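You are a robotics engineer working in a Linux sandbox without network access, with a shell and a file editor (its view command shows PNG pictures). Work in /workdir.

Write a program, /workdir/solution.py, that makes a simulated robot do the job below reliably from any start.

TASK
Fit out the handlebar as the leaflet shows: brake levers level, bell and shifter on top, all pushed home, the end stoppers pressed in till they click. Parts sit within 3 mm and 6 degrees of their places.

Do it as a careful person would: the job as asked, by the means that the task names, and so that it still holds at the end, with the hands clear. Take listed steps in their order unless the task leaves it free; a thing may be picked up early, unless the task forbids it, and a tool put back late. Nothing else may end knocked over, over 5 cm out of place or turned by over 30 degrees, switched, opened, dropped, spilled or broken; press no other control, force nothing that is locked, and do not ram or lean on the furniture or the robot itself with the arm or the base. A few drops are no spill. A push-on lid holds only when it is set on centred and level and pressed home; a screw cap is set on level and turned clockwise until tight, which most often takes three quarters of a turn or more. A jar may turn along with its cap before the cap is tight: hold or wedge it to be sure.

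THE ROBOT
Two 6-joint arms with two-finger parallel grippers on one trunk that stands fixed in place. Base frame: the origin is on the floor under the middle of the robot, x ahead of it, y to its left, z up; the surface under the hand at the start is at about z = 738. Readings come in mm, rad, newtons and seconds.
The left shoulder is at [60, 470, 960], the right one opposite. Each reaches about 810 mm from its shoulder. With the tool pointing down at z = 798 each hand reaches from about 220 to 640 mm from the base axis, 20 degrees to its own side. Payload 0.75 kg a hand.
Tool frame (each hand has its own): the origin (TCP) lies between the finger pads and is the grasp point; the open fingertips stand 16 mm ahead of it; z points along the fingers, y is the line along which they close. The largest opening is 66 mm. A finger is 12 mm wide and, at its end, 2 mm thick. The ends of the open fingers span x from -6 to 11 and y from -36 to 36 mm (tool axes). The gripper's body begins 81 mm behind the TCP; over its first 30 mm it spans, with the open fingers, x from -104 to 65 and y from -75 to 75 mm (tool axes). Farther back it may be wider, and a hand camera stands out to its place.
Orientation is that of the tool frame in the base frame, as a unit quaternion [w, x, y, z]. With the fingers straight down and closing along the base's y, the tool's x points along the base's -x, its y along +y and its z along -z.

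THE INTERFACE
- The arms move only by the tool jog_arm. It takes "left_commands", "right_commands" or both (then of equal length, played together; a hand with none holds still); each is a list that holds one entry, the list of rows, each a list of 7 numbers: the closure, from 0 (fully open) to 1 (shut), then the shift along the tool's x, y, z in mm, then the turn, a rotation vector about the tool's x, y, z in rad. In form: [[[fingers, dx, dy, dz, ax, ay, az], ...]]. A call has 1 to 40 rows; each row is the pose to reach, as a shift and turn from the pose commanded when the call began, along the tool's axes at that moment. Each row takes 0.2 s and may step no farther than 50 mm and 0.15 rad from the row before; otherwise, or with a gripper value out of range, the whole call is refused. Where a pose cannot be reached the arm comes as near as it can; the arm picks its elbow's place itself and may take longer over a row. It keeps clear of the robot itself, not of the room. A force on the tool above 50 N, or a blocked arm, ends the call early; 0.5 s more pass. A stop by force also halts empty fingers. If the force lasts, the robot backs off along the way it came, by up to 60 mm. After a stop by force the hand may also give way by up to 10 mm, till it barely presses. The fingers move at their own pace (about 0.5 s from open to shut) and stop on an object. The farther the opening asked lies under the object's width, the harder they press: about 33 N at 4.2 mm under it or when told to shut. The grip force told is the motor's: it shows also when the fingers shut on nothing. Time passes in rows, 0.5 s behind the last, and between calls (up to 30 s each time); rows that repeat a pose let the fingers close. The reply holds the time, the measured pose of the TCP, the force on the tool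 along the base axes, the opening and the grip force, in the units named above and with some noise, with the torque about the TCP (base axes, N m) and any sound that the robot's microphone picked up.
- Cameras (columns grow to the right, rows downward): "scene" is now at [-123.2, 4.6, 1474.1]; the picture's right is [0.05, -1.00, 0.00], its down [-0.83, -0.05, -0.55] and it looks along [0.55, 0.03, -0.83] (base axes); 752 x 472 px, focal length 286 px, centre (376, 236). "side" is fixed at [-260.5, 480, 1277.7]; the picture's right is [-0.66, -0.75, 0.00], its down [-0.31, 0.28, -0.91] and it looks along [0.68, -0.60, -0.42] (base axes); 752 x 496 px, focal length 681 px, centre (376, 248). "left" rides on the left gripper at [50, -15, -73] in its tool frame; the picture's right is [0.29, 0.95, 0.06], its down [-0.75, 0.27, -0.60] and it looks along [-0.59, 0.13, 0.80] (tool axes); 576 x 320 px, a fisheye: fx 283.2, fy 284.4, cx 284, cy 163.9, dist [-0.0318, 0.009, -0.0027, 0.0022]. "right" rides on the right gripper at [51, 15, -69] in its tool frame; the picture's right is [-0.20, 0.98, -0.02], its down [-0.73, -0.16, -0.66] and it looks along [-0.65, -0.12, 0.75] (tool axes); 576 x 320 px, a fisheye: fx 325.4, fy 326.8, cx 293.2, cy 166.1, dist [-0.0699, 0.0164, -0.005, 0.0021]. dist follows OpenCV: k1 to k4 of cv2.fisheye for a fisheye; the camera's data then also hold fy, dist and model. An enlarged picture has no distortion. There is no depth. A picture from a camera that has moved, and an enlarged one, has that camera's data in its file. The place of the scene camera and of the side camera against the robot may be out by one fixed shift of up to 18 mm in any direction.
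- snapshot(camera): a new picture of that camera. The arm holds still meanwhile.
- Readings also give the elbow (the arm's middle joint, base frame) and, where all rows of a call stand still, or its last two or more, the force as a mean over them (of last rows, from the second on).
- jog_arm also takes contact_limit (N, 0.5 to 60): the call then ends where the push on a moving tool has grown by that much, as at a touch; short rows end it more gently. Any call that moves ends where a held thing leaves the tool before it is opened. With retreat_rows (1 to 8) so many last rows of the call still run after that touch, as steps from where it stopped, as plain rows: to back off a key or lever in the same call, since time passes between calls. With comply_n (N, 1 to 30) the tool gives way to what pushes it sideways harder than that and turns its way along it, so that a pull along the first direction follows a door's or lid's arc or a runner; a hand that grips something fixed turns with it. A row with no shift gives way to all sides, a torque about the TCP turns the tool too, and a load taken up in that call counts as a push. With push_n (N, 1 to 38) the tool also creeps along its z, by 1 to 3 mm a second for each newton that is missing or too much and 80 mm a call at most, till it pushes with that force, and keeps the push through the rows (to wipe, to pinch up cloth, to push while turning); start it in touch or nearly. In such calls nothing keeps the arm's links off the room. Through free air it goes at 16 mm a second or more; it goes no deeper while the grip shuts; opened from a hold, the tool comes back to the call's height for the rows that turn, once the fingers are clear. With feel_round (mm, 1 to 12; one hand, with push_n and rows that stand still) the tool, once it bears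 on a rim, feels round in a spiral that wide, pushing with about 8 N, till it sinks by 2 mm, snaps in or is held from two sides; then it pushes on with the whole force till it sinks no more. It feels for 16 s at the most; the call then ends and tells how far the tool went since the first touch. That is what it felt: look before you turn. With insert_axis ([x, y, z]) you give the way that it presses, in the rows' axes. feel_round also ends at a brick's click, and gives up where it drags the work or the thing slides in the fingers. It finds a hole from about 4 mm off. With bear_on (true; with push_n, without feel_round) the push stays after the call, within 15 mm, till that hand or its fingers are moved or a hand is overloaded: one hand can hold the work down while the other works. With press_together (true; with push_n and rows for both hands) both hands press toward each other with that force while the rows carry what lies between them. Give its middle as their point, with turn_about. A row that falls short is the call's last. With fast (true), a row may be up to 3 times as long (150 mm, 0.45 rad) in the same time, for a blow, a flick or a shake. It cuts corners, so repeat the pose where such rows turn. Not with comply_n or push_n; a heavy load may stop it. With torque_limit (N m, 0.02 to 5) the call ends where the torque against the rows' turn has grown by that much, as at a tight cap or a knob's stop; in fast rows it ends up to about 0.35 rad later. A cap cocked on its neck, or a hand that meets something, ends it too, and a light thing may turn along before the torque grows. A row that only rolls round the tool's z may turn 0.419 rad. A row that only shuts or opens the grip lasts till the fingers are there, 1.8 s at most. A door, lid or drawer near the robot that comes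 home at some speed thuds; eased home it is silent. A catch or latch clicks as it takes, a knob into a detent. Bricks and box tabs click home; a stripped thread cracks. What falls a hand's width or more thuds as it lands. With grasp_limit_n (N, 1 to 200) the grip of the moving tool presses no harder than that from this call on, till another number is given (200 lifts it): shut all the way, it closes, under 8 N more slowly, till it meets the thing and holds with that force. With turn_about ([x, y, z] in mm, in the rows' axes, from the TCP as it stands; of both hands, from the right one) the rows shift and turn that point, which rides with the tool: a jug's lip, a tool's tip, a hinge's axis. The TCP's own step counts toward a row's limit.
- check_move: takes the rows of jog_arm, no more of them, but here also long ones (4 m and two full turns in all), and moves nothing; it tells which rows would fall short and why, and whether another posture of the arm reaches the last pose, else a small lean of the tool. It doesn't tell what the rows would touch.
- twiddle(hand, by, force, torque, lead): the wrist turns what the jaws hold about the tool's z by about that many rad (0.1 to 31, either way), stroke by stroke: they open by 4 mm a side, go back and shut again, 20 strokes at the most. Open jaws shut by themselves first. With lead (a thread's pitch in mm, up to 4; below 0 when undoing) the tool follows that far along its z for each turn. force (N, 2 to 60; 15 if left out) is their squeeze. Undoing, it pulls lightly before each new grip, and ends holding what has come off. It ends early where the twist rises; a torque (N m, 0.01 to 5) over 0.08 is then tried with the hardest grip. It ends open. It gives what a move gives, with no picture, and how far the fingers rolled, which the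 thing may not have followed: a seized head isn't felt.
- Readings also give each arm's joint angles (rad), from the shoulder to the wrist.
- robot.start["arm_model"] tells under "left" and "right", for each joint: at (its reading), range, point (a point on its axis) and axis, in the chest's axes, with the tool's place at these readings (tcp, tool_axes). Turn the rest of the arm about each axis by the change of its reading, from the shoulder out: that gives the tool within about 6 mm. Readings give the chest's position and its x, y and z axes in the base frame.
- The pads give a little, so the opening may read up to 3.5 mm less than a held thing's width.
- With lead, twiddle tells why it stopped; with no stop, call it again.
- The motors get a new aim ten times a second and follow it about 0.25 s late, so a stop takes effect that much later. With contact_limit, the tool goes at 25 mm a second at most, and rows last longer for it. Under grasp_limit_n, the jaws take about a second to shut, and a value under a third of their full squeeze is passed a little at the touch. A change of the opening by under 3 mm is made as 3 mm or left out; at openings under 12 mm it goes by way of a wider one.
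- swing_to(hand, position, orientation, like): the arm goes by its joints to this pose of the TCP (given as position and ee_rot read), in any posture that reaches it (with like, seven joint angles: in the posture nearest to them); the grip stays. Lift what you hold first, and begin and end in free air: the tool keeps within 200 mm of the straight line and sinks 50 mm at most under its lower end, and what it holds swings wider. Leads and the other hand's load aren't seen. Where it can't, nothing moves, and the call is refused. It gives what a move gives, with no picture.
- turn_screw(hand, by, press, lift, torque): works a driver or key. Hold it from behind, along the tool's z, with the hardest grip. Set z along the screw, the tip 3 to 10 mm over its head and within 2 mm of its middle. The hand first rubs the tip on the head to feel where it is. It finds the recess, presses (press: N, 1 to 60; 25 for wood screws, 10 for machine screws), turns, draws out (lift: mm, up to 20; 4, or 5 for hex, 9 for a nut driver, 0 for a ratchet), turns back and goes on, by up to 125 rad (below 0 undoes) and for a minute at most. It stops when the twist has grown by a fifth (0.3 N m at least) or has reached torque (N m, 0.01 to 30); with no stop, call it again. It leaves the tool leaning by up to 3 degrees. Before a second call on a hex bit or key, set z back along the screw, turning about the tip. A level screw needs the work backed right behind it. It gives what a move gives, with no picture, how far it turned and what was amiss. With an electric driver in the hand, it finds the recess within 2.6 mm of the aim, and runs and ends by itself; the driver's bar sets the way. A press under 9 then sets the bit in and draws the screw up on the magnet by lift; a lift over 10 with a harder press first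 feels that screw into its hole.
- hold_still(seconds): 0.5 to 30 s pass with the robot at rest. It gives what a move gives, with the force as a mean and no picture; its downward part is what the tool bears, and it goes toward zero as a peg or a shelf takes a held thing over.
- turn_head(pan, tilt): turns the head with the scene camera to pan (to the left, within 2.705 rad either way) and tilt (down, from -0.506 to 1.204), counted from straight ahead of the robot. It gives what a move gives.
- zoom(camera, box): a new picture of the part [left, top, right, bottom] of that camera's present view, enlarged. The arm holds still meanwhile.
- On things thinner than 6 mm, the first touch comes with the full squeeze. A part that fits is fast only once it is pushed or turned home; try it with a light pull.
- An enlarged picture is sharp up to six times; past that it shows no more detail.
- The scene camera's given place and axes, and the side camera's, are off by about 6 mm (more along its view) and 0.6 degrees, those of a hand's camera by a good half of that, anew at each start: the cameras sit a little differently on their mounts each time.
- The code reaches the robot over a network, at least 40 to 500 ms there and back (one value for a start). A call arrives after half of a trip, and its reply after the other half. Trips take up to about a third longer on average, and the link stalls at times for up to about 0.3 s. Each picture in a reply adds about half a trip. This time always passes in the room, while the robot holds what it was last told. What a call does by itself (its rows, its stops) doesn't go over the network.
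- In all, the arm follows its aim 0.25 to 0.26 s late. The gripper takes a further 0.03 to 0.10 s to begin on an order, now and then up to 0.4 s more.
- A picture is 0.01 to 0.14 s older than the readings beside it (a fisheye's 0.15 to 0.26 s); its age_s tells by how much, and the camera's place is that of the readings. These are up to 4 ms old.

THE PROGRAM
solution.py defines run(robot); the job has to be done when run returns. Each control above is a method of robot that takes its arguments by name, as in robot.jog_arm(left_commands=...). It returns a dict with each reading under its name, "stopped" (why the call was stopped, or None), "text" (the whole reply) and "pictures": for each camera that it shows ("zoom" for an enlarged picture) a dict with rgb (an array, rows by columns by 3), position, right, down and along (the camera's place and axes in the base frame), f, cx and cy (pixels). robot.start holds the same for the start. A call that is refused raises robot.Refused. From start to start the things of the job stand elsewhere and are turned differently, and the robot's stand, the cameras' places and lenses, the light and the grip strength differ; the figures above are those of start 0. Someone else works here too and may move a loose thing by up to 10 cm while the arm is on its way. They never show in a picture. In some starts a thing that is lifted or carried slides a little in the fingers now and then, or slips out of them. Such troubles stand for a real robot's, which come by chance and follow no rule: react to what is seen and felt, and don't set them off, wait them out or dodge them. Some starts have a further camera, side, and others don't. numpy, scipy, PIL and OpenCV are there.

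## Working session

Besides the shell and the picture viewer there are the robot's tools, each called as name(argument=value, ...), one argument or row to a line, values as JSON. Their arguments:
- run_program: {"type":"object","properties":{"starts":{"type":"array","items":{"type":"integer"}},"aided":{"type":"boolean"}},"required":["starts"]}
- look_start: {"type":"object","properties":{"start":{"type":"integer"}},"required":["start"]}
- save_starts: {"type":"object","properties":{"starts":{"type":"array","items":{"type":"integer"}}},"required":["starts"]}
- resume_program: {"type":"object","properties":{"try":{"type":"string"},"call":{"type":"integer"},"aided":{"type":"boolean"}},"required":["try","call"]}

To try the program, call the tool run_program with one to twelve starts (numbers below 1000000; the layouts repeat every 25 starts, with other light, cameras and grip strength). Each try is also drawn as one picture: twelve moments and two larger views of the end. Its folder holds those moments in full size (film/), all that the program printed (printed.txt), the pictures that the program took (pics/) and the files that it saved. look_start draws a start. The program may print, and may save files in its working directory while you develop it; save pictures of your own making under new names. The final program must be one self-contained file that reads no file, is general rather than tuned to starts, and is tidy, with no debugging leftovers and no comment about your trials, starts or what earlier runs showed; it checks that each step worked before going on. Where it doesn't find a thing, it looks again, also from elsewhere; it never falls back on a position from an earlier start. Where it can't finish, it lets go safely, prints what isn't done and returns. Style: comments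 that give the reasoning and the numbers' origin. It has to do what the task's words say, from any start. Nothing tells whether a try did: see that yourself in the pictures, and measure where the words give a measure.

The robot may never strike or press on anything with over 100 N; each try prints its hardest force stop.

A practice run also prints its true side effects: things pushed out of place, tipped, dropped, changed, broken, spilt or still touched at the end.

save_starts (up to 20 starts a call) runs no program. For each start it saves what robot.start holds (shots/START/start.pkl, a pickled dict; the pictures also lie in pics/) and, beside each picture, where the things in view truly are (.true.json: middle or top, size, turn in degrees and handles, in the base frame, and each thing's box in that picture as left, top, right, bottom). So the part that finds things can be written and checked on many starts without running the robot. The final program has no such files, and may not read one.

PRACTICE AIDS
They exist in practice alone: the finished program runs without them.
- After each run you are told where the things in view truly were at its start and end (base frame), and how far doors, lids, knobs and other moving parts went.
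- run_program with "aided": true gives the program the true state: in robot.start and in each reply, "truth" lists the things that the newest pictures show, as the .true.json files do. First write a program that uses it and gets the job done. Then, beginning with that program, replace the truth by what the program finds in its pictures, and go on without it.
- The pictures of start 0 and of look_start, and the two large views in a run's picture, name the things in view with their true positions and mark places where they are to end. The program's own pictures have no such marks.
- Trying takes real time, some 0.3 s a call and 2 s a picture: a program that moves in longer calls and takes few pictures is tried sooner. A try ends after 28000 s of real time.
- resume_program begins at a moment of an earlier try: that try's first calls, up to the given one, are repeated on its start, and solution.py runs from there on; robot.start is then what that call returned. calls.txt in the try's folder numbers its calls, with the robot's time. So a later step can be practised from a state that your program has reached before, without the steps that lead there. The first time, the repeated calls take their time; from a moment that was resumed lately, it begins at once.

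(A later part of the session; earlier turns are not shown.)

```bash
cd /workdir && ls && wc -l src/* dev/*.py && cat mk.sh && cat src/a_geom.py src/b_mesh.py src/c_kit.py
```

```text
__pycache__
dev
dev_old
jl.py
mk.sh
mont.py
ov.py
pics
runs
shots
solution.py
src
start0
t.sh
tr.sh
v
   54 src/a_geom.py
  106 src/b_mesh.py
   73 src/c_kit.py
  158 src/d_fit.py
  295 src/e_arm.py
  285 src/f_job.py
   28 dev/all.py
   51 dev/base.py
   48 dev/bundle.py
   32 dev/e1.py
   38 dev/e2.py
   36 dev/e3.py
   21 dev/e4.py
   79 dev/harness.py
   18 dev/kin.py
   14 dev/lib.py
   14 dev/load.py
   52 dev/models.py
   15 dev/reach.py
   13 dev/t1.py
   21 dev/t2.py
   35 dev/t3.py
   36 dev/t4.py
    9 dev/t5.py
 1531 total
#!/bin/bash
cd /workdir; cat src/[a-f]*.py dev/harness.py dev/$1.py > solution.py; python -m py_compile solution.py
import cv2
import numpy as np
from numpy.linalg import inv
from scipy.spatial.transform import Rotation

X, Y, Z = np.eye(3)
DEG = np.pi / 180


# ---------------------------------------------------------------- geometry

def rot(vector):
    return cv2.Rodrigues(np.asarray(vector, float))[0]


def rotvec(matrix):
    return Rotation.from_matrix(matrix[:3, :3]).as_rotvec()


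def frame(position=(0, 0, 0), axes=np.eye(3)):
    pose = np.eye(4)
    pose[:3, :3], pose[:3, 3] = axes, position
    return pose


def shift(x=0.0, y=0.0, z=0.0):
    return frame((x, y, z))


def turn(vector):
    return frame(axes=rot(vector))


def apply(pose, points):
    return np.asarray(points, float) @ pose[:3, :3].T + pose[:3, 3]


def step(six):
    """The screw motion that shifts by six[:3] while it turns by six[3:]."""
    return frame(rot(six[3:] / 2) @ six[:3], rot(six[3:]))


def unstep(pose):
    turned = rotvec(pose)
    return np.r_[rot(-turned / 2) @ pose[:3, 3], turned]


def length(vectors):
    return np.linalg.norm(vectors, axis=-1)


def unit(vectors):
    return vectors / np.maximum(length(vectors), 1e-12)[..., None]


# ------------------------------------------------------------------ shapes
# A skin is a grid of points, rings by corners, closed round each ring.

def lathe(centre, axis, profile, corners=40):
    """Skin of a turned body; the profile runs (place along the axis, radius) up its outside."""
    axis = unit(np.asarray(axis, float))
    across = unit(np.cross(axis, X if abs(axis[0]) < 0.9 else Z))
    angle = np.arange(corners) * 2 * np.pi / corners
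    spokes = np.outer(np.cos(angle), across) + np.outer(np.sin(angle), np.cross(axis, across))
    return np.array([centre + along * axis + radius * spokes for along, radius in profile])


def rod(centre, axis, start, end, radius, corners=24):
    return lathe(centre, axis, [(start, 0), (start, radius), (end, radius), (end, 0)], corners)


def block(low, high, rounding):
    """Skin of a box with rounded edges: a ball whose eight octants are drawn apart."""
    low, high = np.add(low, rounding), np.subtract(high, rounding)
    quarter = np.linspace(0, np.pi / 2, 5)
    posts = [(high[0], high[1]), (low[0], high[1]), (low[0], low[1]), (high[0], low[1])]
    rings = [[(x + rounding * np.cos(up) * np.cos(a + k * np.pi / 2),
               y + rounding * np.cos(up) * np.sin(a + k * np.pi / 2), z + rounding * np.sin(up))
              for k, (x, y) in enumerate(posts) for a in quarter]
             for z, ups in ((low[2], quarter - np.pi / 2), (high[2], quarter)) for up in ups]
    return capped(rings)


def capped(rings):
    rings = np.asarray(rings, float)
    ends = np.broadcast_to(rings[[0, -1]].mean(1, keepdims=True), (2,) + rings.shape[1:])
    return np.concatenate([ends[:1], rings, ends[1:]])


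def blade(path, half_width, half_height):
    """Skin of an oval rod bent along a path in the x-y plane."""
    path = np.c_[path, np.zeros(len(path))]
    runs = unit(np.diff(path, axis=0))
    ways = unit(np.r_[runs[:1], runs] + np.r_[runs, runs[-1:]])
    angle = np.arange(20) * np.pi / 10
    return capped([point + np.outer(np.cos(angle), half_width * np.cross(Z, way))
                   + np.outer(np.sin(angle), half_height * Z) for point, way in zip(path, ways)])


def mirrored(skins):
    return [skin[:, ::-1] * [1, -1, 1] for skin in skins]


class Shape:
    """Skins joined into one rigid thing, with what is needed to draw its outline from anywhere."""

    def __init__(self, skins):
        points, quads, edges, sides, owner = [], [], [], [], []
        for number, skin in enumerate(skins):
            rings, corners = skin.shape[:2]
            at = sum(map(len, points)) + np.arange(rings * corners).reshape(rings, corners)
            face = sum(map(len, quads)) + np.arange((rings - 1) * corners).reshape(-1, corners)
            onward = np.roll(at, -1, 1)
            points.append(skin.reshape(-1, 3))
            quads.append(np.stack([at[:-1], onward[:-1], onward[1:], at[1:]], -1).reshape(-1, 4))
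            for ends, faces in (((at[1:-1], onward[1:-1]), (face[:-1], face[1:])),
                                ((at[:-1], at[1:]), (np.roll(face, 1, 1), face))):
                edges.append(np.stack(ends, -1).reshape(-1, 2))
                sides.append(np.stack(faces, -1).reshape(-1, 2))
                owner.append(np.full(len(edges[-1]), number))
        self.points, self.quads = np.concatenate(points), np.concatenate(quads)
        self.middle = (self.points.min(0) + self.points.max(0)) / 2
        self.radius = length(self.points - self.middle).max()
        corner = self.points[self.quads]
        self.normals = unit(np.cross(corner[:, 2] - corner[:, 0], corner[:, 3] - corner[:, 1]))
        self.levels = np.sum(self.normals * corner.mean(1), 1)
        edges, sides = np.concatenate(edges), np.concatenate(sides)
        real = (length(self.normals[sides]).min(1) > 0.5) & (
            length(np.diff(self.points[edges], axis=1)[:, 0]) > 1e-3)
        self.edges, self.sides, self.owner = edges[real], sides[real], np.concatenate(owner)[real]
        # A fold of over 35 degrees shows as a step in the shading.
        self.sharp = np.prod(self.normals[self.sides], axis=1).sum(1) < np.cos(35 * DEG)

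    def facing(self, pose):
        """Which faces are turned to the camera; pose is the shape's in the camera's frame."""
        return self.normals @ inv(pose)[:3, 3] > self.levels + 1e-9

    def hides(self, pose, points, slack):
        """Which of these points (camera frame) lie more than slack behind the shape."""
        hidden = np.zeros(len(points), bool)
        near = np.flatnonzero(length(np.cross(unit(points), apply(pose, self.middle))) < 1.1 * self.radius)
        if not len(near):
            return hidden
        points, front = points[near], self.facing(pose)
        corner = apply(pose, self.points)[self.quads[front]]
        normal = self.normals[front] @ pose[:3, :3].T
        ahead = corner[..., 2].min(1) > 1
        flat = corner[..., :2] / np.maximum(corner[..., 2:], 1)
        low = np.where(ahead[:, None], flat.min(1), -np.inf).astype(np.float32)
        high = np.where(ahead[:, None], flat.max(1), np.inf).astype(np.float32)
        u, v = (points[:, :2] / points[:, 2:]).astype(np.float32).T[..., None]
        ray, face = np.nonzero((u > low[:, 0]) & (u < high[:, 0]) & (v > low[:, 1]) & (v < high[:, 1]))
        walls = np.cross(corner, np.roll(corner, -1, 1))
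        inside = (np.einsum('nkj,nj->nk', walls[face], points[ray]) <= 1e-9).all(1)
        ray, face = ray[inside], face[inside]
        reach = np.sum(normal * corner.mean(1), 1)[face] / np.minimum(
            np.sum(normal[face] * unit(points[ray]), 1), -1e-9)
        hidden[near[ray[reach < length(points[ray]) - slack]]] = True
        return hidden



# The kit, measured in pictures. It comes a few percent larger or smaller as a whole, so it is
# given in its own millimetres, in which the board is 310 by 620. The kit's frame lies in the
# middle of the board's top, x away from the robot, y to the left. A part's frame lies in the
# middle of its ring (the stopper's under its head), turned as it sits on the bar's left half.

ORIGIN = np.zeros(3)
BAR = np.array([95.3, 0, 125.8])
BAR_END, BAR_SHOULDER, BAR_RADIUS = 238.4, 85.1, 11.1


def ring(width):
    half = [(0, 11.42), (1 - width / 2, 11.42), (-width / 2, 12.4), (-width / 2, 15.45)]
    return lathe(ORIGIN, Y, half + [(-along, radius) for along, radius in half[::-1]])


def stand_skins():
    tube = [(22, 15.9), (44, 15.9), (BAR_SHOULDER, 13.25), (BAR_SHOULDER, BAR_RADIUS), (150, BAR_RADIUS),
            (200, BAR_RADIUS), (BAR_END - 1.35, BAR_RADIUS), (BAR_END, 10.3), (BAR_END, 9.25), (150, 9.25)]
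    post = [(14.4, 22), (29.7, 22), (29.7, 14.3), (105.8, 14.3), (105.8, 19.4), (145, 19.4), (145, 16),
            (149.2, 16), (149.2, 0)]
    return [block((10, -119.7, 0), (140, 119.7, 14.4), 1.5), lathe(40.1 * X, Z, post),
            block((52, -14, 111.8), (83, 14, 139.8), 3), rod(BAR, Y, -22, 22, 20.5, 40),
            lathe(BAR, Y, tube), lathe(BAR, -Y, tube)]


def lever_skins():
    return [ring(17.9), block((13.5, -8.5, -7.8), (49.5, 8.5, 7.8), 2),
            block((30.5, 5.6, -7.7), (53.6, 21.7, 7.7), 3),
            lathe(41 * X, Y, [(-30, 0), (-30, 5), (-21, 5), (-21, 3), (-8.5, 3)], 20),
            blade([(44, 18.6), (60.2, 33.9), (60, 86.5), (68.8, 104.6)], 2.5, 6)]


def footed_ring():
    return [ring(15.8), block((-11, -8.4, -22), (11, 8.4, -13.5), 1)]


def bell_skins():
    dome = [(20.9, 0), (20.9, 22.45), (27.6, 22.45), (35.6, 19.3), (41.3, 10.8), (44.1, 3), (44.1, 0)]
    return footed_ring() + [lathe(ORIGIN, Z, dome), block((-31, -4, 17), (-8, 4, 20.5), 1)]


def shifter_skins():
    dial = [(19.1, 0), (19.1, 17), (32.4, 17), (33.45, 16.55), (33.9, 15.5), (33.9, 0)]
    return footed_ring() + [lathe(ORIGIN, Z, dial), block((-39.9, -5.9, 23.3), (-12, 5.9, 30.8), 2.5)]


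def grip_skins():
    end = [(0, 11.6), (-54.1, 11.6), (-54.1, 15.2), (-51.9, 15.75)]
    ribs = [(crest + along, radius) for crest in np.linspace(-49, 49, 18)
            for along, radius in ((-1.9, 14.95), (-0.6, 15.8), (0.6, 15.8), (1.9, 14.95))]
    return [lathe(ORIGIN, Y, end + ribs + [(-along, radius) for along, radius in end[::-1]], 32)]


def stopper_skins():
    barbs = [(crest + along, radius) for crest in (-15, -10, -5) for along, radius in ((0, 8.8), (2.5, 8.45))]
    head = [(0, 8.45), (0, 15.5), (7.05, 15.5), (9.6, 9.3), (9.7, 0)]
    return [lathe(ORIGIN, Y, [(-18, 0), (-18, 7.35)] + barbs + head)]


def finger_skins(sections):
    """One shut finger in true mm and tool axes, from sections (z, x from, x to, y from, y to)."""
    return [capped([[(x1, y1, z), (x0, y1, z), (x0, y0, z), (x1, y0, z)] for z, x0, x1, y0, y1 in sections])]


STAND = Shape(stand_skins())
STAND_AND_BOARD = Shape(stand_skins() + [block((-155, -310, -0.6), (155, 310, 0), 0.25)])
FINGER_TIP = [(-26, -17.8, 14.9, 3.95, 20), (16, -3.2, 7, 0, 0.1)]
FINGER_ROOT = [(-81, -24, 20, 8, 28), (-56, -29, 26, 6.5, 27), (-44, -25, 28, 5.4, 26), (-35, -21.5, 26, 4.6, 25),
               (-30, -19.7, 17.5, 4.1, 23)]
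FINGERS = {1: Shape(finger_skins(FINGER_ROOT + FINGER_TIP)),
           -1: Shape(mirrored(finger_skins(FINGER_ROOT + FINGER_TIP)))}
```

```bash
cd /workdir && cat src/d_fit.py src/e_arm.py
```

```text
# ------------------------------------------------------- fitting to pictures

GOOD_FIT, POOR_FIT = 0.66, 0.38


class View:
    """An enlarged, and so undistorted, picture with its colour gradients."""

    def __init__(self, picture, scale=1.0):
        self.picture = picture
        self.rgb = cv2.resize(picture['rgb'], None, fx=scale, fy=scale, interpolation=cv2.INTER_AREA)
        self.f = scale * picture['f']
        self.centre = scale * np.array([picture['cx'], picture['cy']]) - 0.5
        self.size = np.array(self.rgb.shape[1::-1])
        # The root evens out the contrast of edges in dark and in bright parts.
        tone = cv2.GaussianBlur(16 * np.sqrt(self.rgb.astype(np.float32) + 8), (0, 0), 0.9)
        self.slopes = [cv2.Sobel(tone, cv2.CV_32F, 1 - k, k, scale=1 / 8) for k in (0, 1)]

    def project(self, points):
        return self.centre + self.f * points[..., :2] / np.maximum(points[..., 2:], 1e-3)

    def shows(self, pixels, margin=3):
        return ((pixels > margin) & (pixels < self.size - 1 - margin)).all(-1)

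    def contrast(self, pixels, normals):
        """Strength of an edge that runs square to each normal, at its row of pixels."""
        nu, nv = normals.T.astype(np.float32)[..., None, None]
        tangents = normals[:, None, ::-1] * [-1, 1]
        du, dv = (sum(cv2.remap(slope, (pixels + k * tangents).astype(np.float32), None, cv2.INTER_LINEAR)
                      for k in (-1.5, 0, 1.5)) / 3 for slope in self.slopes)
        return np.maximum(length(du * nu + dv * nv) - 1.5 * length(dv * nu - du * nv), 0)


class Outline:
    """Evenly spaced points on those edges of a shape that a view should show."""

    def __init__(self, view, shape, pose, screens=(), spacing=5.0):
        self.view = view
        front = shape.facing(pose)[shape.sides]
        rim = front[:, 0] != front[:, 1]
        chosen = np.flatnonzero(rim | (shape.sharp & front[:, 0]))
        ends = apply(pose, shape.points)[shape.edges[chosen]]
        span = view.f * length(np.diff(unit(ends), axis=1)[:, 0]) / spacing
        total = np.cumsum(span)
        marks = np.arange(0.5, total[-1])
        index = np.searchsorted(total, marks)
        share = 1 - (total[index] - marks) / span[index]
        edge = chosen[index]
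        first, second = shape.points[shape.edges[edge]].transpose(1, 0, 2)
        points = first + share[:, None] * (second - first)
        seen = apply(pose, points)
        keep = np.flatnonzero((seen[:, 2] > 10) & view.shows(view.project(seen)))
        keep = keep[~shape.hides(pose, seen[keep], 0.4)]
        for screen, place in screens:
            keep = keep[~screen.hides(place, seen[keep], 0.4)]
        self.edge, self.share, self.points = edge[keep], share[keep], points[keep]
        self.rim, self.owner = rim[self.edge], shape.owner[self.edge]
        # The plane through the lens and an edge gives the edge's normal in the picture.
        plane = np.cross(seen[keep], (second - first)[keep] @ pose[:3, :3].T)
        outward = shape.normals[shape.sides[self.edge]].sum(1) @ pose[:3, :3].T
        self.normals = unit(plane[:, :2] * np.where(np.sum(plane * outward, 1) < 0, -1, 1)[:, None])
        self.pixels = view.project(seen[keep])
        self.weight = np.where(self.rim, 1.0, 0.5)

    def search(self, reach):
        """Notes, along each point's normal, the strongest few edges within reach pixels."""
        steps = np.arange(-reach - 1, reach + 2.0)
        strength = self.view.contrast(self.pixels[:, None] + steps[:, None] * self.normals[:, None],
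                                      self.normals)
        before, here, after = strength[:, :-2], strength[:, 1:-1], strength[:, 2:]
        peak = np.where((here > before) & (here >= after), here, 0)
        place = steps[1:-1] + 0.5 * (after - before) / np.maximum(2 * here - before - after, 1e-6)
        best = np.argsort(-peak, axis=1)[:, :4]
        peak = np.take_along_axis(peak, best, 1)
        self.offsets = np.where(peak > 0, np.take_along_axis(place, best, 1), 1e3)
        # Grain gives slopes of about 1; a real edge has several times that.
        self.belief = peak ** 2 / (peak ** 2 + 2.5 ** 2) * np.sqrt(peak / (peak[:, :1] + 1e-6))

    def match(self, pose, blur):
        """Each point's miss in pixels, and the trust in it."""
        moved = np.sum((self.view.project(apply(pose, self.points)) - self.pixels) * self.normals, 1)
        misses = self.offsets - moved[:, None]
        odds = self.belief * np.exp(-0.5 * np.minimum((misses / blur) ** 2, 60))
        return np.sum(odds * misses, 1) / (odds.sum(1) + 1e-12), odds.max(1)

    def slopes(self, pose):
        """By how many pixels a step of the pose moves each point along its normal."""
        seen = apply(pose, self.points)
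        pull = np.c_[self.normals, -np.sum(self.normals * seen[:, :2], 1) / seen[:, 2]]
        pull = (pull * (self.view.f / seen[:, 2:])) @ pose[:3, :3]
        return np.c_[pull, np.cross(self.points, pull)]


class Fit:
    """A fitted pose, its scatter, and the share and number of outline points that lie on edges."""

    def __init__(self, pose, scatter, score=0.0, count=0):
        self.pose, self.scatter, self.score, self.count = pose, scatter, score, count


def scatter_of(mm, degrees):
    """Covariance of a pose that is unsure by so much along and about its three axes."""
    return np.diag(np.r_[np.ones(3) * mm, np.ones(3) * degrees * DEG] ** 2)


def fit(view, shape, prior, scatter, screens=(), start=None, blurs=(6, 3, 1.5, 1)):
    """Moves a shape (poses in the camera's frame) till its outline lies on the view's edges.

    scatter tells how far it may be off the prior. Edges attract from blur pixels away, less at
    each stage; screens are other shapes, with their poses, that may hide some of it.
    """
    pose = prior if start is None else start
    stiffness = inv(scatter)
    for blur in blurs:
        outline = Outline(view, shape, pose, screens, 4 + blur)
        if len(outline.points) < 8:
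            return Fit(prior, scatter)
        outline.search(int(2.5 * blur + 2))
        for _ in range(7):
            (miss, trust), slope = outline.match(pose, blur), outline.slopes(pose)
            # Neighbouring points err alike, so each counts for a quarter of a measurement.
            weighted = slope.T * (outline.weight * trust / (trust + 0.2) / (2 * blur) ** 2)
            information = weighted @ slope + stiffness
            pull = weighted @ miss + stiffness @ unstep(inv(pose) @ prior)
            pose = pose @ step(np.linalg.solve(information, pull))
    return Fit(pose, inv(information), np.average(trust, weights=outline.weight), outline.weight @ trust)


def best_fit(view, shape, prior, scatter, screens=()):
    """The best of several fits, the more the less sure the prior is: one may catch wrong edges."""
    outline = Outline(view, shape, prior, screens, 10)
    if len(outline.points) < 8:
        return Fit(prior, scatter)
    slope = outline.slopes(prior)
    tries = int(min(2 + np.mean(np.sum(slope @ scatter * slope, 1)) / 15, 30))
    draws = np.random.default_rng(0).normal(size=(tries, 6)) @ np.linalg.cholesky(scatter).T
    rough = [fit(view, shape, prior, scatter, screens, prior @ step(draw), (10, 5, 2.5)) for draw in draws]
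    rough.append(fit(view, shape, prior, scatter, screens, prior, (4, 2.5)))
    return fit(view, shape, prior, scatter, screens, max(rough, key=lambda f: f.score).pose, (2, 1.3, 1))


def sweep(view, camera, shape, poses, reach, most=4):
    """Shifts each pose over a level grid, reach mm each way, and gives the likeliest places."""
    found = []
    for pose in poses:
        seen = inv(camera) @ pose
        outline = Outline(view, shape, seen, (), 2.5)
        if len(outline.points) < 8:
            continue
        some = slice(None, None, 1 + len(outline.points) // 200)
        steps = np.arange(-reach, reach, 1.5 * length(seen[:3, 3]) / view.f)
        shifts = np.stack(np.meshgrid(steps, steps, 0), -1).reshape(-1, 3)
        pixels = view.project(apply(seen, outline.points[some])[:, None] + shifts @ camera[:3, :3])
        strength = view.contrast(pixels, outline.normals[some])
        votes = np.average(strength / (strength + 4), 0, outline.weight[some])
        found.append((votes.max(), frame(shifts[votes.argmax()]) @ pose))
    return [pose for _, pose in sorted(found, key=lambda vote: -vote[0])[:most]]


# -------------------------------------------------------------------- arms

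JOINTS = [0, 1, 3, 4, 5, 6]             # the readings' third joint is a dummy
JOINT_AXES = (Z, Y, Y, Z, Y, Z)
FINGERTIPS = shift(1.9, 0, 16)          # the point between the fingers' ends, from the TCP
WIDEST = 66.0
# What stands between an arm's readings and the hand's true place in the kit. REST is whatever
# the others leave unexplained, about half a millimetre; it holds only near where it was seen.
ZEROS, SAG, MOUNT, KIT, SLID, REST, SIZE = (*(slice(k, k + 6) for k in range(0, 36, 6)), 36)
STATES = SIZE + 1
REST_SCATTER = scatter_of(0.5, 0.2)
STIFFNESS = np.array([155, 265, 227, 72, 80, 15]) * 1e3


def picture_pose(picture):
    axes = np.transpose([picture['right'], picture['down'], picture['along']])
    return frame(picture['position'], Rotation.from_matrix(axes).as_matrix())


def scaled(pose, factor):
    return frame(pose[:3, 3] * factor, pose[:3, :3])


def blend(first, second, share):
    turned = first[:3, :3] @ rot(share * rotvec(inv(first) @ second))
    return frame(first[:3, 3] + share * (second[:3, 3] - first[:3, 3]), turned)


class Arm:
    """One arm, steered by where its fingertips truly are in the kit's frame.

    Two things are learnt as it works: from its camera, how the true pose differs from the
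    readings; from the readings, how far each joint stays behind its command.
    """

    def __init__(self, robot, name, side):
        self.robot, self.name, self.side = robot, name, side
        start = robot.start
        model = start['arm_model'][name]
        points = np.array(model['point'] + [model['tcp']])[[1, 3, 5, 7]]
        self.shoulder = points[0] + start['chest position']
        self.links = length(np.diff(points, axis=0))
        self.heard = []
        self.read(start)
        self.aim, self.opening = self.q, WIDEST
        senses = np.sign(np.sum(self.chain(self.q)[1][3:].T * np.array(model['axis'])[JOINTS], 1))
        travel = np.array(model['range'])[JOINTS].T - np.array(model['at'])[JOINTS]
        self.low, self.high = np.sort(self.q + senses * travel, axis=0)
        self.lens = start['pictures'][name]
        self.bracket = inv(self.reading) @ picture_pose(self.lens)
        self.kit = np.eye(4)
        self.errors = np.zeros(STATES)
        self.errors[SAG], self.errors[SIZE] = [0, 0, 0.003, 0.004, 0, 0], 0.96
        self.doubt = np.diag(np.r_[0.015, 0.015, 0.02, 0.05, 0.04, 0.06, 0, 0.0015, 0.002, 0.004, 0.006, 0,
                                   3.5, 3.5, 3.5, 0.007, 0.007, 0.007, 18, 18, 18, 0.004, 0.004, 0.015,
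                                   np.zeros(6), np.sqrt(np.diag(REST_SCATTER)), 0.03] ** 2)
        # A joint comes to rest droop plus or minus play (rad) short of its command.
        self.lags = np.array([[0, -25, -6, 0, 0, 0], [3, 20, 5, 4, 4, 5.5]]).T / 1e3
        self.lag_doubt = np.array([np.diag([0.005, 0.25 * play]) ** 2 for play in self.lags[:, 1]])

    # Kinematics. Joint angles count from an arm that points straight up.

    def chain(self, q):
        """The TCP's pose in the base frame, and its Jacobian."""
        pose, places, axes = frame(self.shoulder), [], []
        upper, fore, hand = self.links
        for angle, axis, link in zip(q, JOINT_AXES, (0, upper, fore, 0, hand, 0)):
            places.append(pose[:3, 3])
            axes.append(pose[:3, :3] @ axis)
            pose = pose @ turn(angle * axis) @ shift(z=link)
        return pose, np.c_[np.cross(axes, pose[:3, 3] - places), axes].T

    def angles(self, pose):
        """The joint angles for a pose of the TCP; beyond its reach the elbow is straight."""
        upper, fore, hand = self.links
        wrist = apply(pose, -hand * Z) - self.shoulder
        bend = np.arccos(np.clip((wrist @ wrist - upper ** 2 - fore ** 2) / (2 * upper * fore), -1, 1))
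        lean = np.arccos(unit(wrist)[2]) - np.arctan2(fore * np.sin(bend), upper + fore * np.cos(bend))
        heading = np.arctan2(wrist[1], wrist[0])
        rest = rot(-(lean + bend) * Y) @ rot(-heading * Z) @ pose[:3, :3]
        return np.array([heading, lean, bend, np.arctan2(rest[1, 2], rest[0, 2]),
                         np.arccos(np.clip(rest[2, 2], -1, 1)), np.arctan2(rest[2, 1], -rest[2, 0])])

    def bending(self, q, errors):
        """True less read angles: wrong zeros, and sag by the lever of the hand's weight."""
        pose, jacobian = self.chain(q)
        levers = (jacobian[:3].T + np.cross(jacobian[3:].T, -130 * pose[:3, 2]))[:, 2] / -100
        return errors[ZEROS] + errors[SAG] * levers

    def place(self, on_tool, q, errors):
        tool = self.chain(q + self.bending(q, errors))[0] @ step(errors[REST])
        return step(errors[SLID]) @ scaled(inv(self.kit @ step(errors[KIT])) @ tool @ on_tool, 1 / errors[SIZE])

    def board(self):
        return step(self.errors[SLID])

    def hand(self, q=None):
        return self.place(FINGERTIPS, self.q if q is None else q, self.errors)

    def camera(self, errors=None):
        errors = self.errors if errors is None else errors
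        return self.place(self.bracket @ step(errors[MOUNT]), self.q, errors)

    def solve(self, hand):
        """The readings at which the hand truly has this pose."""
        tips = self.kit @ step(self.errors[KIT]) @ scaled(inv(self.board()) @ hand, self.errors[SIZE])
        q = self.angles(tips @ inv(step(self.errors[REST]) @ FINGERTIPS))
        return q - self.bending(q, self.errors)

    def ease(self, hand):
        """1 for a pose well clear of joint stops and of a straight elbow or wrist, 0 at any of them."""
        q = self.solve(hand)
        return min(1, q[2] / 0.9, q[4] / 0.5, min((q - self.low).min(), (self.high - q).min()) / 0.15)

    # Moving.

    def read(self, reply):
        w, *xyz = reply[self.name + '_ee_rot']
        self.reading = frame(reply[self.name + '_position'], Rotation.from_quat([*xyz, w]).as_matrix())
        self.q = self.angles(self.reading)
        self.width = reply[self.name + '_grip_width']
        self.reply = reply

    def ask(self, control, **arguments):
        reply = getattr(self.robot, control)(**arguments)
        self.heard += [line for line in reply['text'].splitlines() if line.startswith('heard')]
        return reply

    def follow(self, reply):
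        before = self.reading
        self.read(reply)
        moved = unstep(inv(before) @ self.reading)
        fading = np.ones(STATES)
        fading[REST] = kept = np.exp(-length(moved[:3]) / 150 - length(moved[3:]) / 0.6)
        self.errors *= fading
        self.doubt *= np.outer(fading, fading)
        self.doubt[REST, REST] += (1 - kept ** 2) * REST_SCATTER

    def swing(self, pose):
        """Goes through free air to a pose of the TCP in the base frame, which also resets the command."""
        x, y, z, w = Rotation.from_matrix(pose[:3, :3]).as_quat().tolist()
        self.follow(self.ask('swing_to', hand=self.name, position=pose[:3, 3].tolist(), orientation=[w, x, y, z]))
        self.aim = self.angles(pose)

    def lag_terms(self, q, ways):
        """The shoulder's droop and friction grow with the reach; the other joints' stay."""
        load = np.ones(6)
        load[1] = length((self.chain(q)[0][:3, 3] - self.shoulder)[:2]) / 500
        return np.c_[load, load * np.clip(ways / 0.001, -1, 1)]

    def send(self, aims, **options):
        """Plays joint commands as rows; gives the reason if the robot stopped them."""
        fine = [self.aim]
        for aim in aims:
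            last = fine[-1]
            hop = unstep(inv(self.chain(last)[0]) @ self.chain(aim)[0])
            count = 1 + int(max(length(hop[:3]) / 44, length(hop[3:]) / 0.13, abs(aim - last).max() / 0.2))
            fine += list(np.linspace(last, aim, count + 1)[1:])
        for first in range(1, len(fine), 40):
            batch = fine[first:first + 40]
            moves = [inv(self.chain(self.aim)[0]) @ self.chain(aim)[0] for aim in batch]
            rows = [np.r_[1 - self.opening / WIDEST, move[:3, 3], rotvec(move)].tolist() for move in moves]
            self.follow(self.ask('jog_arm', **{self.name + '_commands': [rows]}, **options))
            self.aim = batch[-1]
            if self.reply['stopped']:
                self.aim = self.q
                return self.reply['stopped']
        return None

    def lag(self, q, ways):
        return np.sum(self.lag_terms(q, ways) * self.lags, 1)

    def play(self, path, free=True):
        """Leads the joints through a list of postures, each command ahead by that joint's lag.

        In free air the miss at the end corrects the lags.
        """
        aims, last = [], self.q
        for q in path:
            terms, lag = self.lag_terms(q, q - last), self.lag(q, q - last)
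            aims += [q + lag] if aims else [last + lag, q + lag]
            last = q
        stopped = self.send(aims + 2 * aims[-1:])
        if free and not stopped:
            for joint in np.flatnonzero(abs(terms[:, 1]) >= terms[:, 0]):
                doubt = self.lag_doubt[joint] + np.diag([0.0012, 0.0002]) ** 2
                gain = doubt @ terms[joint] / (terms[joint] @ doubt @ terms[joint] + 0.0025 ** 2)
                self.lags[joint] += gain * np.clip(last[joint] - self.q[joint], -0.02, 0.02)
                self.lag_doubt[joint] = doubt - np.outer(gain, terms[joint] @ doubt)
        return stopped

    def bear(self, hand, force):
        """Presses with a force (N) at a pose, by winding the joints' springs up past their friction."""
        q = self.solve(hand)
        ways = self.solve(frame(unit(force)) @ hand) - q
        slopes = self.chain(q)[1][:3]
        aim = q + self.lag(q, ways) + slopes.T @ unit(slopes @ ways) * length(force) / STIFFNESS
        return self.send([*np.linspace(self.aim, aim, 4)[1:], aim, aim])

    def push(self):
        """The force (N) with which the fingertips press, as the joints' springs tell it."""
        droop, play = (self.lag_terms(self.q, 1) * self.lags).T
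        levers = self.chain(self.q)[1][:3].T / STIFFNESS[:, None]
        weighted = levers.T / (play ** 2 + 0.003 ** 2)
        force = np.linalg.solve(weighted @ levers + np.eye(3) / 20 ** 2, weighted @ (self.aim - self.q - droop))
        return force @ self.kit[:3, :3]

    def line(self, start, goal, stride):
        hop = unstep(inv(start) @ goal)
        count = 1 + int(max(length(hop[:3]) / stride, length(hop[3:]) / 0.1))
        return [self.solve(blend(start, goal, (k + 1) / count)) for k in range(count)]

    def move(self, goal, stride=15, **how):
        return self.play(self.line(self.hand(), goal, stride), **how)

    def travel(self, *goals):
        """Long moves: the fingertips go straight, and the wrist turns joint by joint, never flipping."""
        path, start = [self.q], self.hand()
        for goal in goals:
            first, last = path[-1], self.solve(goal)
            count = 1 + int(max(length((goal - start)[:3, 3]) / 35, abs(last - first).max() / 0.1))
            for share in np.arange(1, count + 1) / count:
                turned = self.hand(first + share * (last - first))[:3, :3]
                path.append(self.solve(frame(blend(start, goal, share)[:3, 3], turned)))
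            start = goal
        return self.play(path[1:])

    def miss(self, goal):
        return length((self.hand() - goal)[:3, 3])

    def settle(self, goal, within=0.7, **how):
        for _ in range(4):
            if self.miss(goal) > within:
                self.move(goal, **how)

    def fingers(self, opening, **options):
        self.opening = opening
        return self.send([self.aim] * 3, **options)

    # Seeing.

    def finger_screens(self):
        """The fingers and their poses in the camera's frame, shrunk or grown to the kit's measure."""
        tool = np.diag([1 / self.errors[SIZE]] * 3 + [1]) @ inv(self.bracket @ step(self.errors[MOUNT]))
        return [(finger, tool @ shift(y=way * self.width / 2)) for way, finger in FINGERS.items()]

    def view(self, target, angle):
        """A picture that reaches angle (rad) to all sides of a point in the kit."""
        x, y, z = apply(inv(self.camera()), target)
        bent = self.lens['f'] * np.arctan2(np.hypot(x, y), z) / max(np.hypot(x, y), 1e-6)
        size = np.array(self.lens['rgb'].shape[1::-1])
        half = np.minimum(self.lens['f'] * angle, size / 2)
        middle = np.clip([self.lens['cx'] + bent * x, self.lens['cy'] + bent * y], half, size - half)
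        box = np.r_[middle - half, middle + half].round().tolist()
        return View(self.ask('zoom', camera=self.name, box=box)['pictures']['zoom'])

    def learn(self, view, shape, expected, screens=(), slides=(0,)):
        """Fits a shape whose pose in the camera is expected(errors), and corrects the errors by it.

        slides are ever larger guesses (mm) at how far the stand has slid, tried till one fits well.
        """
        def slopes(errors):
            back = inv(expected(errors))
            return np.transpose([unstep(back @ expected(errors + nudge)) * 1e4 for nudge in np.eye(STATES) / 1e4])

        slope, floor, best = slopes(self.errors), scatter_of(0.05, 0.02), POOR_FIT
        for mm in slides:
            widened = self.doubt.copy()
            widened[SLID, SLID] += scatter_of((mm, mm, 0), (0, 0, mm / 4))
            trial = best_fit(view, shape, expected(self.errors), slope @ widened @ slope.T + floor, screens)
            if trial.score > best:
                found, doubt, best = trial, widened, trial.score + 0.04
            if best > GOOD_FIT:
                break
        if best == POOR_FIT:
            return False
        change = np.zeros(STATES)
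        for _ in range(3):
            gain = doubt @ slope.T @ inv(slope @ doubt @ slope.T + floor)
            change = gain @ (unstep(inv(expected(self.errors + change)) @ found.pose) + slope @ change)
            remains = np.eye(STATES) - gain @ slope
            slope = slopes(self.errors + change)
        self.errors += change
        self.doubt = remains @ doubt @ remains.T + gain @ (found.scatter + floor) @ gain.T
        return True

    def learn_place(self, view, shape, screens, slides=(0,)):
        return self.learn(view, shape, lambda errors: inv(self.camera(errors)), screens, slides)

    def learn_bracket(self, view):
        """The open fingers in the picture tell how the camera truly sits on the hand."""
        tip = [skin[1:] + self.width / 2 * Y for skin in finger_skins(FINGER_TIP)]
        return self.learn(view, Shape(tip + mirrored(tip)), lambda errors: inv(self.bracket @ step(errors[MOUNT])))
```

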